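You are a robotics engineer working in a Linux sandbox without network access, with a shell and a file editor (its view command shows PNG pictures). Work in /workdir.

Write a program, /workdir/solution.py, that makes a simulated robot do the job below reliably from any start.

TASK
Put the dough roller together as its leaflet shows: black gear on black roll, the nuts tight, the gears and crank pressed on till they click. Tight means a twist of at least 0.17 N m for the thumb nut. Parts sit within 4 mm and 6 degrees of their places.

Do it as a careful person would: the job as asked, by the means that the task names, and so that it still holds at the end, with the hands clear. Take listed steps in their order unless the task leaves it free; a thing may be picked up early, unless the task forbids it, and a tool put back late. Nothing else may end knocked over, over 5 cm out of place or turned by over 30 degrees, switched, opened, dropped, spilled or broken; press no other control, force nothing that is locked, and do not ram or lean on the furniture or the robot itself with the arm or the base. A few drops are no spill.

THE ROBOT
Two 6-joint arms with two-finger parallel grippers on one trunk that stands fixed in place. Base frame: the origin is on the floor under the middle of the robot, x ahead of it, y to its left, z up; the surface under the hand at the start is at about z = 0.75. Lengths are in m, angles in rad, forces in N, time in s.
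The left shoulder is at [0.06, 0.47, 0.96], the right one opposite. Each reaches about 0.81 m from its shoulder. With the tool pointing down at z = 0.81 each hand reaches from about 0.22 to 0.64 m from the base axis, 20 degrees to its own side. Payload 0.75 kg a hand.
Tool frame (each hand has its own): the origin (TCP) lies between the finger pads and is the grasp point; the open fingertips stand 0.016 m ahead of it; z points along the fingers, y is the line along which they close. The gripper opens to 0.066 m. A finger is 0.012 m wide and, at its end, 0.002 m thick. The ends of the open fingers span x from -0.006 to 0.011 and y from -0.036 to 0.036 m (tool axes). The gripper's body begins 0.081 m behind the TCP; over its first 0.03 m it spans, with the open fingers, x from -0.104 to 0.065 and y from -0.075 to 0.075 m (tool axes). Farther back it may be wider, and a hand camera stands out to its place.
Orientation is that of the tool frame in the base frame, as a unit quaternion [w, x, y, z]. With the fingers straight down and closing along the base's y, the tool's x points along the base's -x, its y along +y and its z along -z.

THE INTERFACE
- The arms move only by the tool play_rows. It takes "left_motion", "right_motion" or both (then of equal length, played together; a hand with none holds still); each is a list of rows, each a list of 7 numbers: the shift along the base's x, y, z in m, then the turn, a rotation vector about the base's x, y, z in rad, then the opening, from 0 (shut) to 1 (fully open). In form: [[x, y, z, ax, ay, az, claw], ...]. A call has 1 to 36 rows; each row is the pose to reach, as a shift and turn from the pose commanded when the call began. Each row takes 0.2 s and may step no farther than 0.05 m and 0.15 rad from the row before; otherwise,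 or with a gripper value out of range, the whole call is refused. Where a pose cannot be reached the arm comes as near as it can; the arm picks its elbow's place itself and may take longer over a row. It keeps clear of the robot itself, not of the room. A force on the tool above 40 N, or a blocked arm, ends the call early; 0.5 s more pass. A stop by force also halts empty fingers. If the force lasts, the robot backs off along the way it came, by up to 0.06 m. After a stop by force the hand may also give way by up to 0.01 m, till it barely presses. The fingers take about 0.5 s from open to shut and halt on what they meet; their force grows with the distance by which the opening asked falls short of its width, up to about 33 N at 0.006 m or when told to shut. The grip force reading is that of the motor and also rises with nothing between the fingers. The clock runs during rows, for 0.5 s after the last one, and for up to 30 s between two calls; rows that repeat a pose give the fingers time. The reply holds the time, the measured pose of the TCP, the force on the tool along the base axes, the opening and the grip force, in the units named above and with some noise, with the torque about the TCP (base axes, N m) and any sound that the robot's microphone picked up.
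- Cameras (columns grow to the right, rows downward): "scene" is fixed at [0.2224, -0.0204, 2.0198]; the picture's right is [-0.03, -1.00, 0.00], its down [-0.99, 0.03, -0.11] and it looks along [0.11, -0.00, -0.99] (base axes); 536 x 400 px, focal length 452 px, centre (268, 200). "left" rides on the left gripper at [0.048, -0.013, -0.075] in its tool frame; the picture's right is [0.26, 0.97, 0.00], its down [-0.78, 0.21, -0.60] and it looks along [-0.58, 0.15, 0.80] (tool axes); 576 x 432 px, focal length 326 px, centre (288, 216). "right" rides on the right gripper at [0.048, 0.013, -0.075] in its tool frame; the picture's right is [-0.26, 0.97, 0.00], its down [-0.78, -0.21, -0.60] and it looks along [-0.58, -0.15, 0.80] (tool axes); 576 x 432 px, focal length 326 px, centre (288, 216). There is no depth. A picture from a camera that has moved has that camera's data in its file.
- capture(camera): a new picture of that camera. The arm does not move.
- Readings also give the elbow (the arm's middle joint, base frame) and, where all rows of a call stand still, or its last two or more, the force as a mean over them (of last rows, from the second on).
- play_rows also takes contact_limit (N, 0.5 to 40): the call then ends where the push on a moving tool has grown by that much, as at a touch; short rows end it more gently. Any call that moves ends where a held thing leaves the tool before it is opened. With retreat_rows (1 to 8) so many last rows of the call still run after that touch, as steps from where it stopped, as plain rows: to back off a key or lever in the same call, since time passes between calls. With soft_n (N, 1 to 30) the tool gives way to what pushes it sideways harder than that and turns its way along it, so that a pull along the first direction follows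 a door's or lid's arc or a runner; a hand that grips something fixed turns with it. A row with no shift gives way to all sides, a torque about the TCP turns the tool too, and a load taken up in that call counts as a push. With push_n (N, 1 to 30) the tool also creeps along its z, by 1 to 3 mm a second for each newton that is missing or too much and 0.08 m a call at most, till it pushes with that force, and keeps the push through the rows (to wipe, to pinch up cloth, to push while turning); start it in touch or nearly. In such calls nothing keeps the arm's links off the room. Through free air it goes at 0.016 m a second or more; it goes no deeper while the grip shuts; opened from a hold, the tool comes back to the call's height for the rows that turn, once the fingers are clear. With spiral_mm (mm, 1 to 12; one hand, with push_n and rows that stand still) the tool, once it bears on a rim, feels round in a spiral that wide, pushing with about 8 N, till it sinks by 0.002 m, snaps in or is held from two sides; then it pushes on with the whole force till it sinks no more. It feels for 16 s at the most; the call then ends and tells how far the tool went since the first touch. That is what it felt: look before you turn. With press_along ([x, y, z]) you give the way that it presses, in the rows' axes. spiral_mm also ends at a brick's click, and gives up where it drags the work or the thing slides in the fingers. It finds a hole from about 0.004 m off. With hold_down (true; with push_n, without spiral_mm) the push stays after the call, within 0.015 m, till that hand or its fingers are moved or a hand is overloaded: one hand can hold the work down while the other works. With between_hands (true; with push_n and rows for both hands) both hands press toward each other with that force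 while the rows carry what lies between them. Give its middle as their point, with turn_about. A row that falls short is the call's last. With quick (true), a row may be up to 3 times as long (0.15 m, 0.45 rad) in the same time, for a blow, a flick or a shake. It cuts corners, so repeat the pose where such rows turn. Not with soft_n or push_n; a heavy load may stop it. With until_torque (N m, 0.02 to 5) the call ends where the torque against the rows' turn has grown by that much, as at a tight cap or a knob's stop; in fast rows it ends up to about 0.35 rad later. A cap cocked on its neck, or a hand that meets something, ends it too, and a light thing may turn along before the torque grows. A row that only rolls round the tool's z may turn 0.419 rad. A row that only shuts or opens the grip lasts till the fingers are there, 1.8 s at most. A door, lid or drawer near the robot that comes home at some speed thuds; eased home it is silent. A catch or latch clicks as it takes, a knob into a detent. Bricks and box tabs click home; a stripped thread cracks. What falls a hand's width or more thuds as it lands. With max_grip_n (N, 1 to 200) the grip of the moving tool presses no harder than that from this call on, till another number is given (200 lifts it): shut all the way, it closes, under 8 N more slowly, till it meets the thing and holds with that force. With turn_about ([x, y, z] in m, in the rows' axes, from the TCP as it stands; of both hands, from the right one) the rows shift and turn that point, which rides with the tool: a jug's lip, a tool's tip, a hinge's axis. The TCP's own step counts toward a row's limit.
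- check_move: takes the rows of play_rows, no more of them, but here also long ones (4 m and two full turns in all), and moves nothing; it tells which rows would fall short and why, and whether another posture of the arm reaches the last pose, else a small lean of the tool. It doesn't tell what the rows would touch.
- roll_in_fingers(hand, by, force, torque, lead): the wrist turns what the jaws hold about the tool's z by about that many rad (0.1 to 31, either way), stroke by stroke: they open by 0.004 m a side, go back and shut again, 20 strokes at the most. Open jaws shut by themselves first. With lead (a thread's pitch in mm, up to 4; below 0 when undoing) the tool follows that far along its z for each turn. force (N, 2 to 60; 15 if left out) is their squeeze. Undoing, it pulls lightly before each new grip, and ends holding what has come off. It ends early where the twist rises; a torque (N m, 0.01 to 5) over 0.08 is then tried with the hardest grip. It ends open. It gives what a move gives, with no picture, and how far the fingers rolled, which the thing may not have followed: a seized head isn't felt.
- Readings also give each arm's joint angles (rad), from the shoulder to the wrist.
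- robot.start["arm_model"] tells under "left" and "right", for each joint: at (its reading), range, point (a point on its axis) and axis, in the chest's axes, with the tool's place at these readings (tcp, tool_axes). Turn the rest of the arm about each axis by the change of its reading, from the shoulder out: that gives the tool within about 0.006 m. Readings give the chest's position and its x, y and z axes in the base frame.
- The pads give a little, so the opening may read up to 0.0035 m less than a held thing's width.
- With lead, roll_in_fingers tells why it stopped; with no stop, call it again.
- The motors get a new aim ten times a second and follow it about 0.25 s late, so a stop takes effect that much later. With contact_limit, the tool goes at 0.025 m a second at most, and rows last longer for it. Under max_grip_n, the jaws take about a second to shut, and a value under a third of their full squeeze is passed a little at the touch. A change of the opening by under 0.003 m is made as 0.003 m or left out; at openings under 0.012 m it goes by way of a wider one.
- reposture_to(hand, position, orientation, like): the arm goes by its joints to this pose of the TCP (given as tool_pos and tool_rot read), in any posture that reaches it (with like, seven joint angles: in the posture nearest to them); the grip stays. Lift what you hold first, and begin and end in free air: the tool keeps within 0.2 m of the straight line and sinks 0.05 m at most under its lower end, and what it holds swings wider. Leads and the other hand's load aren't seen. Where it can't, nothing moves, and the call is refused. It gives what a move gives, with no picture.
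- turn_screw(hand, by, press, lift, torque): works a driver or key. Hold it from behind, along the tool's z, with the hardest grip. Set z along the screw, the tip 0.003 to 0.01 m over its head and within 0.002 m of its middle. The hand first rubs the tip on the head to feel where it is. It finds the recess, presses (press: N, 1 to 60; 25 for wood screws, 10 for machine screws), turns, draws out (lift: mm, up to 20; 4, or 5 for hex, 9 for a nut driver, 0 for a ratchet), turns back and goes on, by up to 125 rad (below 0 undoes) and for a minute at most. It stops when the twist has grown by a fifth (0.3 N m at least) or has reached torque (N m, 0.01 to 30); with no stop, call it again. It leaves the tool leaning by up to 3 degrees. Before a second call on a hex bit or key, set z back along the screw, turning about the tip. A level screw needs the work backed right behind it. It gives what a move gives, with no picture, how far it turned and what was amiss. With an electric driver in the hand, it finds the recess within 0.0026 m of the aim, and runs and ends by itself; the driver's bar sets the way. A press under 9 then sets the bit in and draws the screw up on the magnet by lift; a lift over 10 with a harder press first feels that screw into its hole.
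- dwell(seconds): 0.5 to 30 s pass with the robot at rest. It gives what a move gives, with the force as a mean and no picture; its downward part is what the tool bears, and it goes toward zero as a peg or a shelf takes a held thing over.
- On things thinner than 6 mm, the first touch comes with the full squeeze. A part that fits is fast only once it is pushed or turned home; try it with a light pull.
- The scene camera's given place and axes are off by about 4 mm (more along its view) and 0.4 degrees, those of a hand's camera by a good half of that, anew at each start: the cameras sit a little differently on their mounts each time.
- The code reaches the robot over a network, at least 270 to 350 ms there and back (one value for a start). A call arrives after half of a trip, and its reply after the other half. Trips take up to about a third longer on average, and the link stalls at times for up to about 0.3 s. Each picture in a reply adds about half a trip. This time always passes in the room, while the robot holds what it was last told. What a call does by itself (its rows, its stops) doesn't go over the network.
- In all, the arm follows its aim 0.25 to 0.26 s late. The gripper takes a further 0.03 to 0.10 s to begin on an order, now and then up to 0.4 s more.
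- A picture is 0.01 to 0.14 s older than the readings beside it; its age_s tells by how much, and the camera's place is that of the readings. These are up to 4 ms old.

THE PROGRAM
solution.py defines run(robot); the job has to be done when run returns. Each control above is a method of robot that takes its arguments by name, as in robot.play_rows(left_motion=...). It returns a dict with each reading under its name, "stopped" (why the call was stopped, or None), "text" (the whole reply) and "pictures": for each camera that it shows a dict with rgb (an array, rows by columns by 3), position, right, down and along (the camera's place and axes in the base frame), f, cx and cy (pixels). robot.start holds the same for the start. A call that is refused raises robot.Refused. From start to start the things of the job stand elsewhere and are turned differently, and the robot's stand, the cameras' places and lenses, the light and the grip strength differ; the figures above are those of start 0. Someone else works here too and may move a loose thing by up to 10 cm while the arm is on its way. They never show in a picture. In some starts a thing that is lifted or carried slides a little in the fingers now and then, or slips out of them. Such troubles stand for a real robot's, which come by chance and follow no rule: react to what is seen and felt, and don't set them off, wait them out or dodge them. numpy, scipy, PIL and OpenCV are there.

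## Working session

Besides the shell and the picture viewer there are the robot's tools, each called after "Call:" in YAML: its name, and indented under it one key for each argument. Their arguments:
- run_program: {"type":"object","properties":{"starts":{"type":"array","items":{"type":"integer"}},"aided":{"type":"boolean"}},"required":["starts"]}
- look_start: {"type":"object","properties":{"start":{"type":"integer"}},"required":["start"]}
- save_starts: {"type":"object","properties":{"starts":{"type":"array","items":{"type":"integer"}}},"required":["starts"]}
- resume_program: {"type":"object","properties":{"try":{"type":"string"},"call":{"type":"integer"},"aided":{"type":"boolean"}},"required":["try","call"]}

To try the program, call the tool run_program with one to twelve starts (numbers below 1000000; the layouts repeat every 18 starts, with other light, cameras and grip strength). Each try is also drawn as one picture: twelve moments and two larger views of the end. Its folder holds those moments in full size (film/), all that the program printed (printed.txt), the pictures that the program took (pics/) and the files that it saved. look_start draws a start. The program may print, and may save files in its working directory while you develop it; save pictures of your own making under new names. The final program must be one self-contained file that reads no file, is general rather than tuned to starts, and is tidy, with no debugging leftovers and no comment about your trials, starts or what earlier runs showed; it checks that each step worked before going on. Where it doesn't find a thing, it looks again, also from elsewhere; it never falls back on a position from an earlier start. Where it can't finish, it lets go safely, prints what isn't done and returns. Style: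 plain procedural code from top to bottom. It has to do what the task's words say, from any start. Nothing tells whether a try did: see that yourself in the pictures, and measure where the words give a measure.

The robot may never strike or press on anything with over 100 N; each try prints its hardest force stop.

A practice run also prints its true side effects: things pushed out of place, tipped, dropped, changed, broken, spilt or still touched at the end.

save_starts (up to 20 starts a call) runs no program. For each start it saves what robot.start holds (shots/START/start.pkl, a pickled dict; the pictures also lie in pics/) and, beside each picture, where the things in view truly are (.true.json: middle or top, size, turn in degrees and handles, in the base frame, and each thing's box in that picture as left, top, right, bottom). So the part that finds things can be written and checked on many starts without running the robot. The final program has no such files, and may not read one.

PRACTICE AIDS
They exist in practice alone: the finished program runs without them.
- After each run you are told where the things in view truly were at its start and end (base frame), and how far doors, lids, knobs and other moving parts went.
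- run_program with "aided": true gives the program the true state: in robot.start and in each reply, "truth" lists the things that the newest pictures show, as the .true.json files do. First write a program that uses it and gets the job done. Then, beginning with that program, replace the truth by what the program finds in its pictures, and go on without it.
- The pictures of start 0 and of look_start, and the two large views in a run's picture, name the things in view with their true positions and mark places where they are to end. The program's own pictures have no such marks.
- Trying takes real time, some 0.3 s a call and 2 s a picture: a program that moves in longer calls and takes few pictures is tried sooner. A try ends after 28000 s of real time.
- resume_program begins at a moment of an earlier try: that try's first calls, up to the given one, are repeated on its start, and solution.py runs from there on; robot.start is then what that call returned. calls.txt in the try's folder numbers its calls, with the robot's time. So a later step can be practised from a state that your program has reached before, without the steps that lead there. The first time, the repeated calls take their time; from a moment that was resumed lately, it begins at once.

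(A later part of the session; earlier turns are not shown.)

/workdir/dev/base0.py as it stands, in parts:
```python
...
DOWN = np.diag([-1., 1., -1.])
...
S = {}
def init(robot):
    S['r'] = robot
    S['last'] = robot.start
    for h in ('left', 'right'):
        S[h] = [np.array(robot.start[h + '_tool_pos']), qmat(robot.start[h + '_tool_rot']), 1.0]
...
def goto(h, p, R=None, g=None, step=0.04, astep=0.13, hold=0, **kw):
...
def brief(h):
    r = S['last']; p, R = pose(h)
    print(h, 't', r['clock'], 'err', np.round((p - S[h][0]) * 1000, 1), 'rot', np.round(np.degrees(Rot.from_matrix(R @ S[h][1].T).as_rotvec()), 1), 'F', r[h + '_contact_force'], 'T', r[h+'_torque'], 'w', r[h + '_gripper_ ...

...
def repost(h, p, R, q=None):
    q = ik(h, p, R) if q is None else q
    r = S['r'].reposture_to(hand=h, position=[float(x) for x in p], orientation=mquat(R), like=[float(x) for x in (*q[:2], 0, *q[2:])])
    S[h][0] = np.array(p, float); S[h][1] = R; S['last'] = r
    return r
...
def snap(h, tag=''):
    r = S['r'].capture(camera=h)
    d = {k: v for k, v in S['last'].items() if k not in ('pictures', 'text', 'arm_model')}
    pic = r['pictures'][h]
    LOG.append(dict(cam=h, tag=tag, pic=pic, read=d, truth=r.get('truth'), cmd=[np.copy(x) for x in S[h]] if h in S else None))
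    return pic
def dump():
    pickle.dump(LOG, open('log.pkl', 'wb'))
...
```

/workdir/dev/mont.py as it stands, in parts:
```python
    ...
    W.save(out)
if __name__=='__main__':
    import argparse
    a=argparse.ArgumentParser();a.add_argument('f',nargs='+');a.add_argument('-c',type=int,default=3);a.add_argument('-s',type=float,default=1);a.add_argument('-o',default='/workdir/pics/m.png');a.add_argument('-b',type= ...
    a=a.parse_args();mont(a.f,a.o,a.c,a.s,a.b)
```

```bash
cd /workdir; cat > dev/lg.py <<'E'
import pickle,sys,numpy as np,cv2,glob
def load(run):
    return pickle.load(open(glob.glob(f'/workdir/runs/{run:03d}_*/log.pkl')[0] if isinstance(run,int) else run,'rb'))
def grid(ims,out='/workdir/pics/m.png',cols=4,labels=None):
    h=max(i.shape[0] for i in ims);w=max(i.shape[1] for i in ims);cols=min(cols,len(ims))
    W=np.zeros((h*((len(ims)+cols-1)//cols),w*cols,3),np.uint8)
    for k,i in enumerate(ims):
        i=np.ascontiguousarray(i).copy()
        if labels is not None: cv2.putText(i,str(labels[k]),(3,14),0,0.5,(255,0,255),1,cv2.LINE_AA)
        W[(k//cols)*h:(k//cols)*h+i.shape[0],(k%cols)*w:(k%cols)*w+i.shape[1]]=i
    cv2.imwrite(out,W[:,:,::-1])
if __name__=='__main__':
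    L=load(int(sys.argv[1]));tag=sys.argv[2];sc=float(sys.argv[3]);cols=int(sys.argv[4]);b=list(map(int,sys.argv[5:9])) or [0,0,576,432]
    idx=[i for i,l in enumerate(L) if l['tag']==tag] if not tag[0].isdigit() else list(map(int,tag.split(',')))
    grid([cv2.resize(L[i]['pic']['rgb'][b[1]:b[3],b[0]:b[2]],None,fx=sc,fy=sc,interpolation=cv2.INTER_CUBIC if sc>1 else cv2.INTER_AREA) for i in idx],cols=cols,labels=idx)
E
python3 -c "
import sys;sys.path.insert(0,'dev')
from lg import *
import collections
L=load(6);print(collections.Counter(l['tag'] for l in L))"; python3 dev/lg.py 6 cheek 1 4 60 40 520 400
```

```text
Counter({'cheek': 21, 'gears': 12, 'cover': 11, 'crank': 10, 'bar': 9, 'tray': 9, 'block': 7, 'rolls': 5, 'chute': 5, 'rollend': 4, '': 1})
```

View /workdir/pics/m.png

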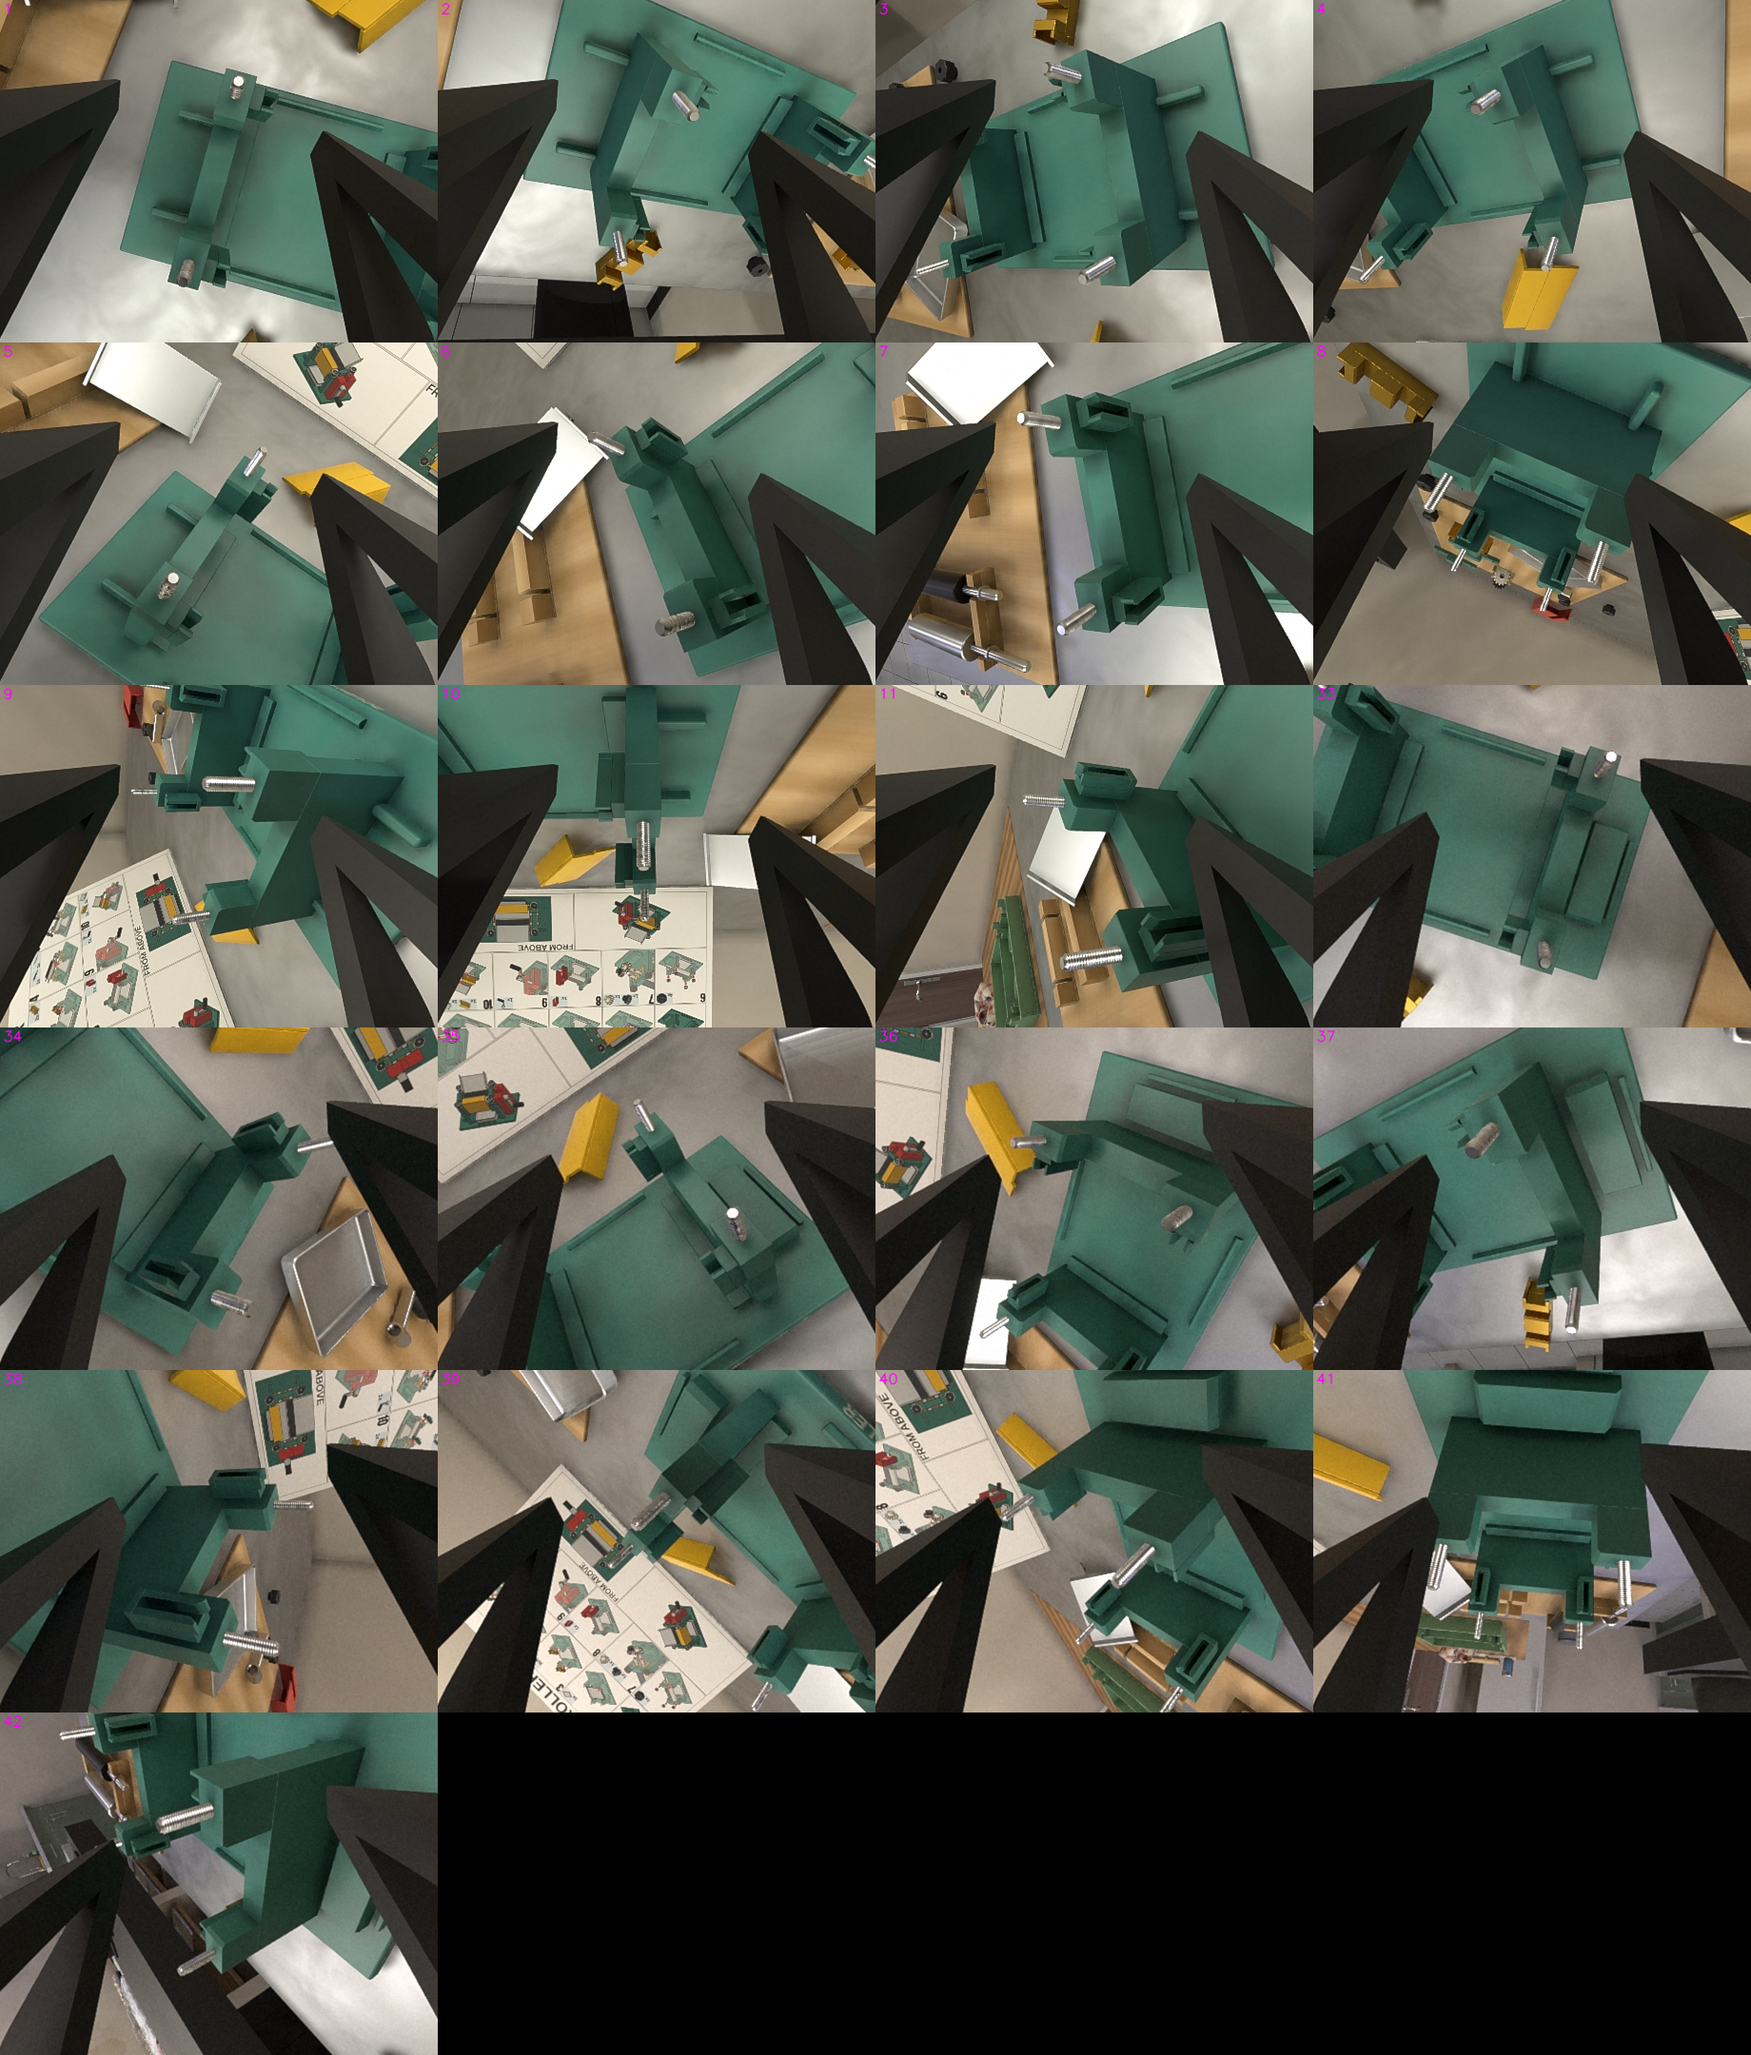

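```bash
cd /workdir; python3 - <<'E'
import sys;sys.path.insert(0,'dev')
from lg import *
L=load(6)
print([(i,l['tag'],l['read']['stopped'],l['read']['clock']) for i,l in enumerate(L) if l['read']['stopped']])
t=None
for i,l in enumerate(L):
    if l['tag']!=t: t=l['tag'];print(i,t,end='; ')
E
grep -v -E "play_rows$|capture$|reposture_to$" runs/006_start0/calls.txt | head; python3 dev/lg.py 6 gears 1.5 4 140 80 440 320
```

```text
[]
0 ; 1 cheek; 12 rolls; 17 rollend; 21 chute; 26 block; 33 cheek; 43 gears; 55 crank; 65 bar; 74 tray; 83 cover; 
```

View /workdir/pics/m.png

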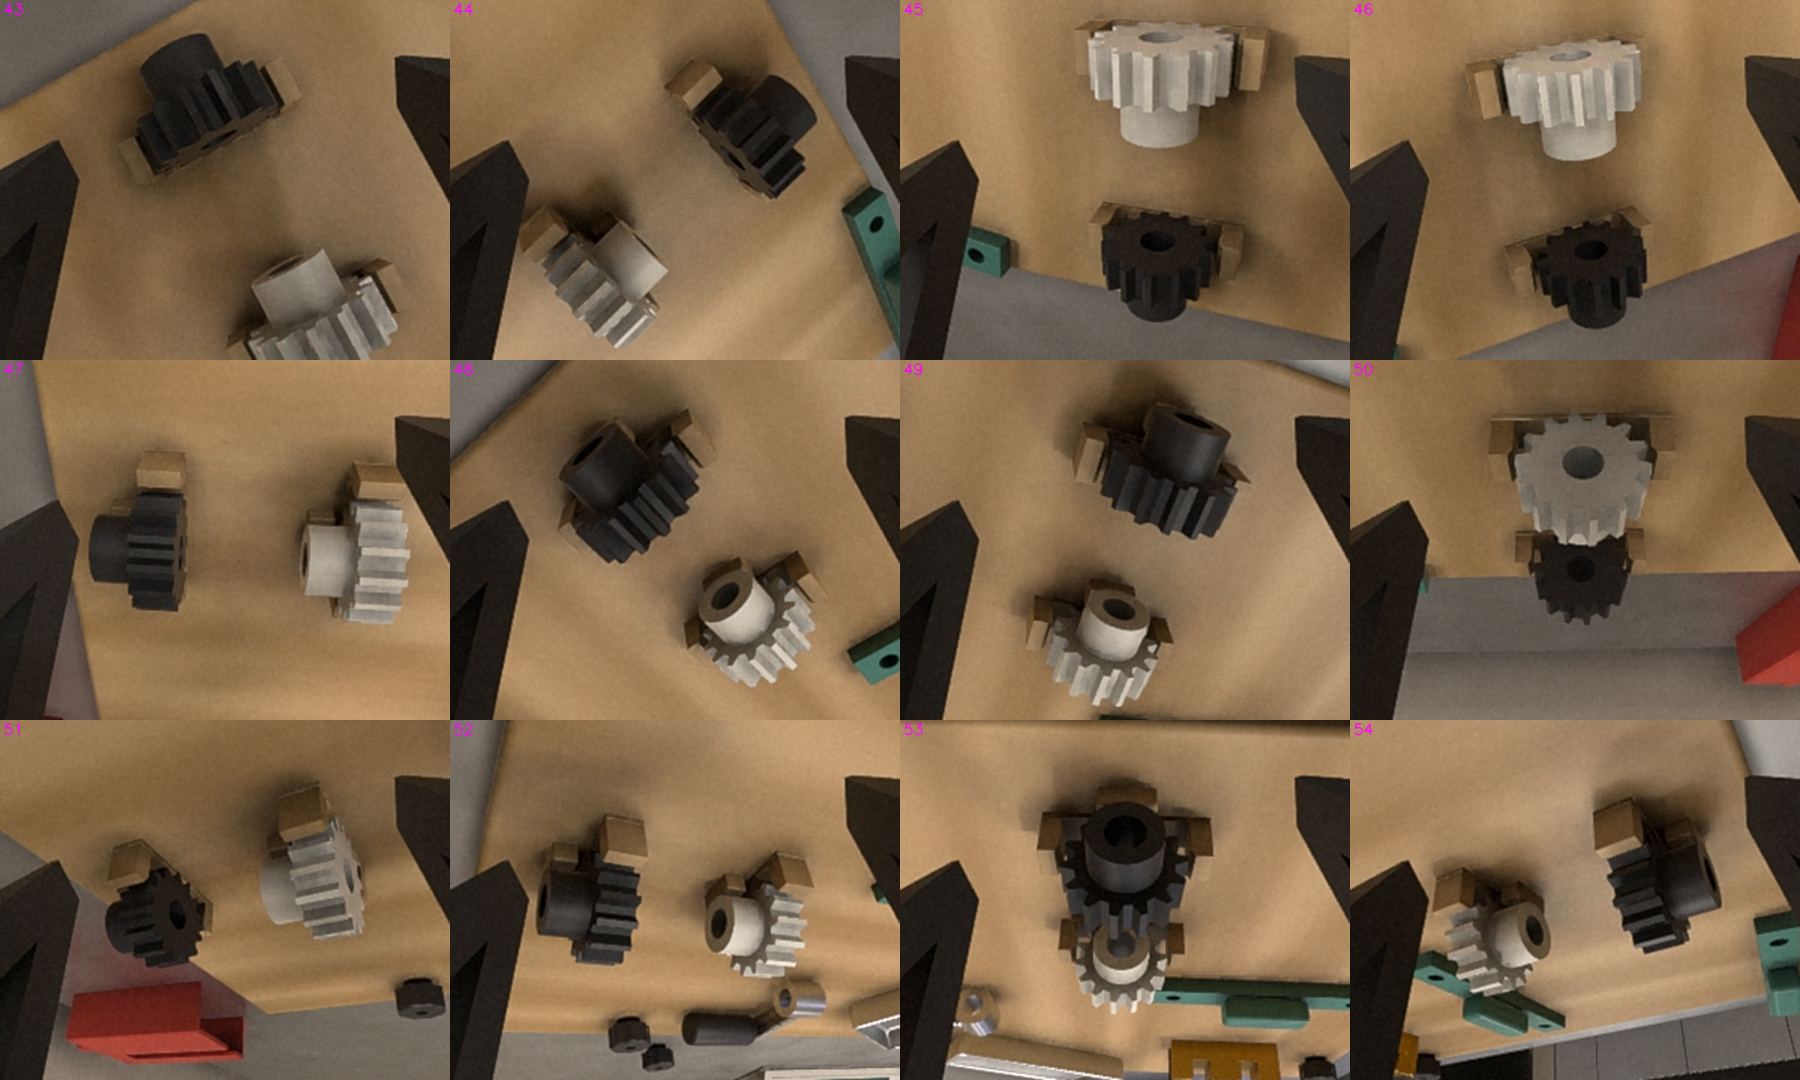

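```bash
cd /workdir; python3 dev/lg.py 6 55,56,58,60,62,63,65,66,68,70,71,73,26,27,28,29,30,31,32,72 1.2 5 140 90 440 340
```

```text
(no output)
```

View /workdir/pics/m.png

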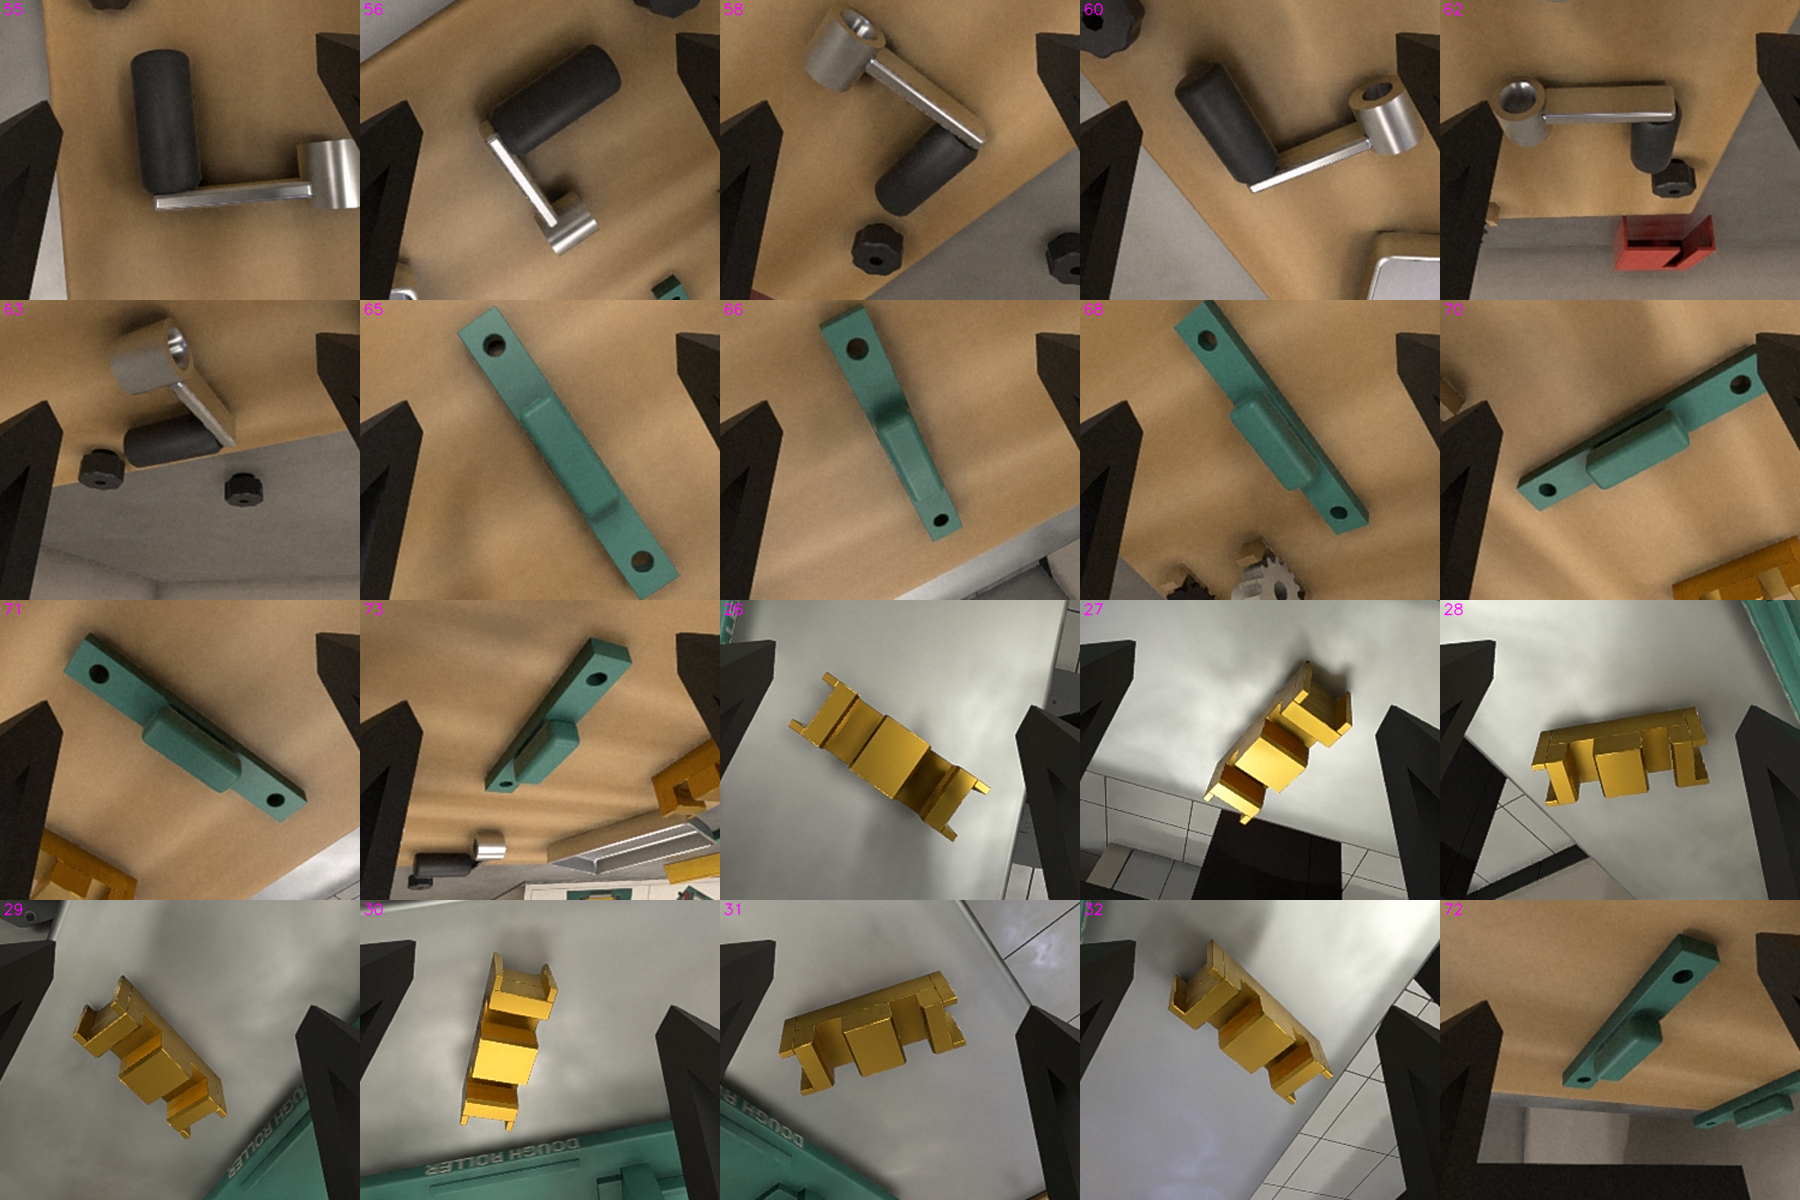

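```bash
cd /workdir; python3 dev/lg.py 6 12,14,17,18,19,20,21,22,23,24,25,74,76,80,83,85,87,89,91,93 0.85 5 80 40 500 400; cp pics/m.png pics/m2.png
```

```text
(no output)
```

View /workdir/pics/m2.png

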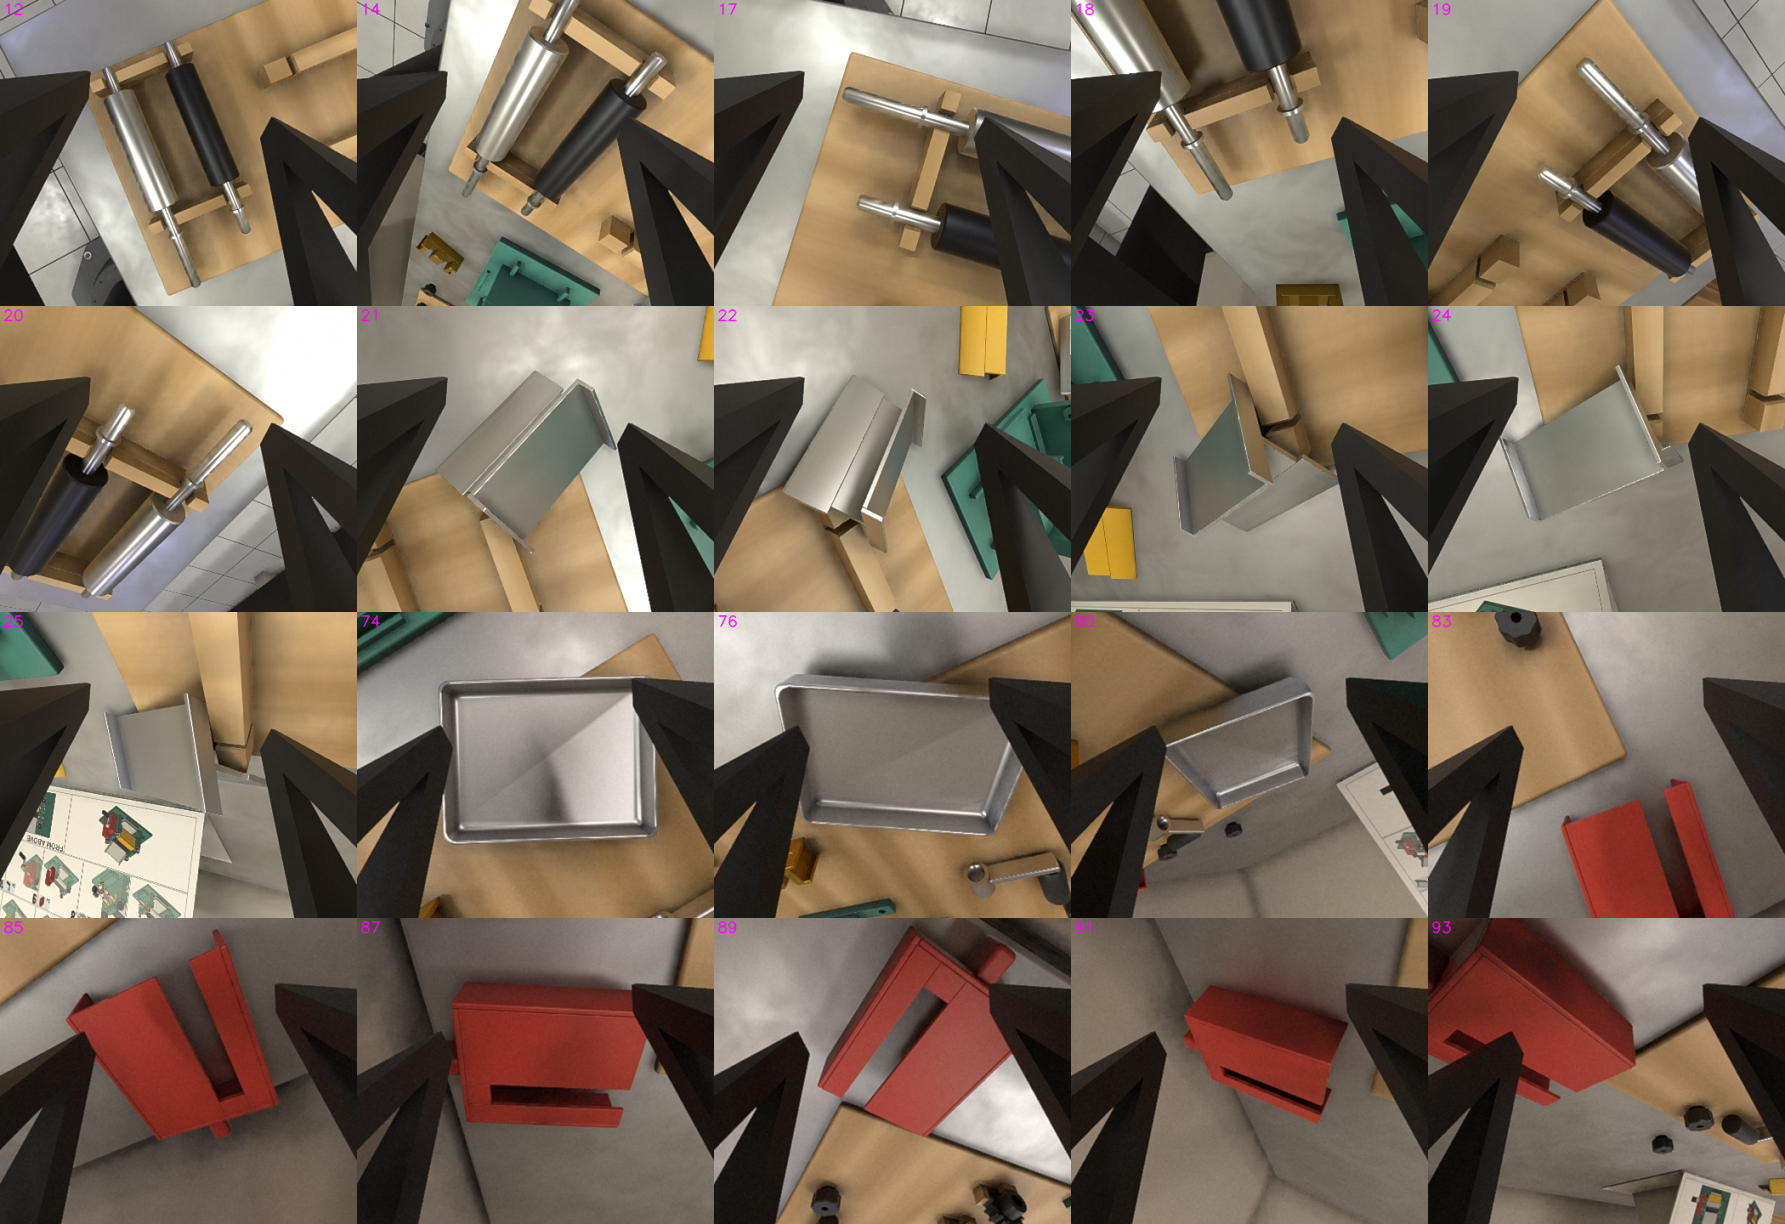

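```bash
cd /workdir
cat > dev/e1.py <<'E'
def run(robot):
    init(robot)
    repost('left', [0.25, 0.5, 1.1], DOWN)
    h = 'right'
    c = np.array([0.461, -0.154, 0.80])
    repost(h, c + [0, 0, 0.12], DOWN); brief(h)
    goto(h, c + [0, 0, 0.06], hold=2); brief(h); snap(h)
    goto(h, c, step=0.02, hold=2); brief(h); snap(h)
    goto(h, c, g=0, hold=2); brief(h); snap(h)
    for k in range(1, 6):
        r = goto(h, c + [-0.018 * k, 0, 0], step=0.01, hold=2); brief(h)
        if r['stopped']: break
    snap(h)
    p = S[h][0].copy()
    for k in range(1, 3):
        r = goto(h, p + [0, 0, 0.012 * k], step=0.01, hold=2); brief(h)
        if r['stopped']: break
    snap(h)
    goto(h, p, step=0.005, hold=2)
    goto(h, p, g=1, hold=2); goto(h, p + [0, 0, 0.12])
    snap('scene')
    dump()
E
cat dev/base0.py dev/e1.py > solution.py
```

```text
(no output)
```

Call:
run_program:
  starts: [15]
  aided: true

```text
start 15: the program ran to its end; ended at 31 s after 21 calls; force stops 0; side effects: none; picture: runs/007_start15/film.png
truly, at the start (base frame, m): roller frame middle [0.46, -0.084, 0.807], turned -89.0 degrees; flour catcher middle [0.582, -0.305, 0.767], turned 79.0 degrees; finger guard middle [0.507, 0.229, 0.788], turned -88.0 degrees; feed chute middle [0.668, 0.228, 0.769], turned -6.0 degrees; bearing block middle [0.641, -0.084, 0.763], turned 56.0 degrees; clamp bar middle [0.311, -0.641, 0.764], turned -149.0 degrees; bearing block middle [0.462, -0.66, 0.763], turned 164.0 degrees; clamp bar middle [0.372, -0.441, 0.768], turned -90.0 degrees; drive roll middle [0.334, 0.224, 0.779], turned -178.0 degrees; idler roll middle [0.396, 0.24, 0.779], turned -178.0 degrees; gear cover middle [0.565, -0.674, 0.806], turned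 49.0 degrees; thumb nut middle [0.443, -0.279, 0.766], turned 177.0 degrees; thumb nut middle [0.347, -0.363, 0.766], turned -57.0 degrees; thumb nut middle [0.694, -0.407, 0.758], turned -94.0 degrees; thumb nut middle [0.446, -0.373, 0.766], turned -143.0 degrees; white roll gear middle [0.442, -0.501, 0.775], turned -180.0 degrees
truly, at the end (base frame, m): roller frame middle [0.403, -0.105, 0.807], turned -104.0 degrees; flour catcher middle [0.582, -0.305, 0.767], turned 79.0 degrees; finger guard middle [0.507, 0.229, 0.788], turned -88.0 degrees; feed chute middle [0.668, 0.228, 0.769], turned -6.0 degrees; bearing block middle [0.641, -0.084, 0.763], turned 56.0 degrees; clamp bar middle [0.311, -0.641, 0.764], turned -149.0 degrees; bearing block middle [0.462, -0.66, 0.763], turned 164.0 degrees; clamp bar middle [0.372, -0.441, 0.768], turned -90.0 degrees; drive roll middle [0.334, 0.224, 0.779], turned -178.0 degrees; idler roll middle [0.396, 0.24, 0.779], turned -178.0 degrees; gear cover middle [0.565, -0.674, 0.806], turned 49.0 degrees; thumb nut middle [0.443, -0.279, 0.766], turned 177.0 degrees; thumb nut middle [0.347, -0.363, 0.766], turned -57.0 degrees; thumb nut middle [0.694, -0.407, 0.758], turned -94.0 degrees; thumb nut middle [0.446, -0.373, 0.766], turned -143.0 degrees; white roll gear middle [0.442, -0.501, 0.775], turned -180.0 degrees
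right t 4.0 err [-4.9 -2.3 -5.7] rot [-0.7  1.   0.1] F [-4.4, -3.5, 0.1] T [-0.06, 0.06, -0.03] w 0.0661 gf 0.1 None
right t 5.7 err [-0.5  0.4 -2. ] rot [-0.1  0.2  0.1] F [0.5, 0.5, 2.2] T [-0.07, 0.09, 0.0] w 0.0661 gf 0.0 None
right t 8.3 err [-1.5 -0.6 -1.3] rot [-0.1  0.2  0.1] F [0.2, 0.0, 1.7] T [-0.07, 0.08, 0.01] w 0.0661 gf 0.0 None
right t 11.2 err [-2.1 -0.9 -3.2] rot [-0.2  0.3  0.1] F [-0.6, -0.2, 4.2] T [0.12, -0.01, 0.03] w 0.0161 gf 33.0 None
right t 13.5 err [12.4 -2.3 -3. ] rot [ 0.7 -1.3 -0.5] F [20.5, 10.1, 2.4] T [0.23, 0.08, -0.03] w 0.0157 gf 33.2 None
right t 15.2 err [16.2 -5.5 -5.3] rot [ 0.6 -1.4 -2.3] F [22.6, 9.7, 1.1] T [0.34, -0.34, -0.38] w 0.0157 gf 33.2 None
right t 16.9 err [18.1 -9.1 -7. ] rot [ 0.5 -0.9 -4.7] F [24.4, 7.0, -0.2] T [0.25, 1.12, -0.84] w 0.0161 gf 33.3 None
right t 18.5 err [ 20.4 -13.6  -6.7] rot [ 0.1 -0.7 -5.8] F [27.2, 4.5, 2.2] T [-0.26, 1.39, -1.19] w 0.0164 gf 32.9 None
right t 20.2 err [ 22.9 -16.7  -6.2] rot [ 0.  -0.8 -6.4] F [26.2, 0.8, 3.4] T [-0.1, 1.34, -1.25] w 0.0171 gf 33.0 None
right t 22.4 err [ 12.3 -16.6 -18.1] rot [-1.3  0.7 -5.4] F [17.5, 0.2, -9.3] T [-0.1, 0.67, -0.93] w 0.0178 gf 33.0 None
right t 24.1 err [  4.  -15.5 -29.4] rot [-2.1  1.9 -5.4] F [9.2, -1.8, -14.9] T [1.43, -0.39, -1.01] w 0.0192 gf 33.5 None
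```

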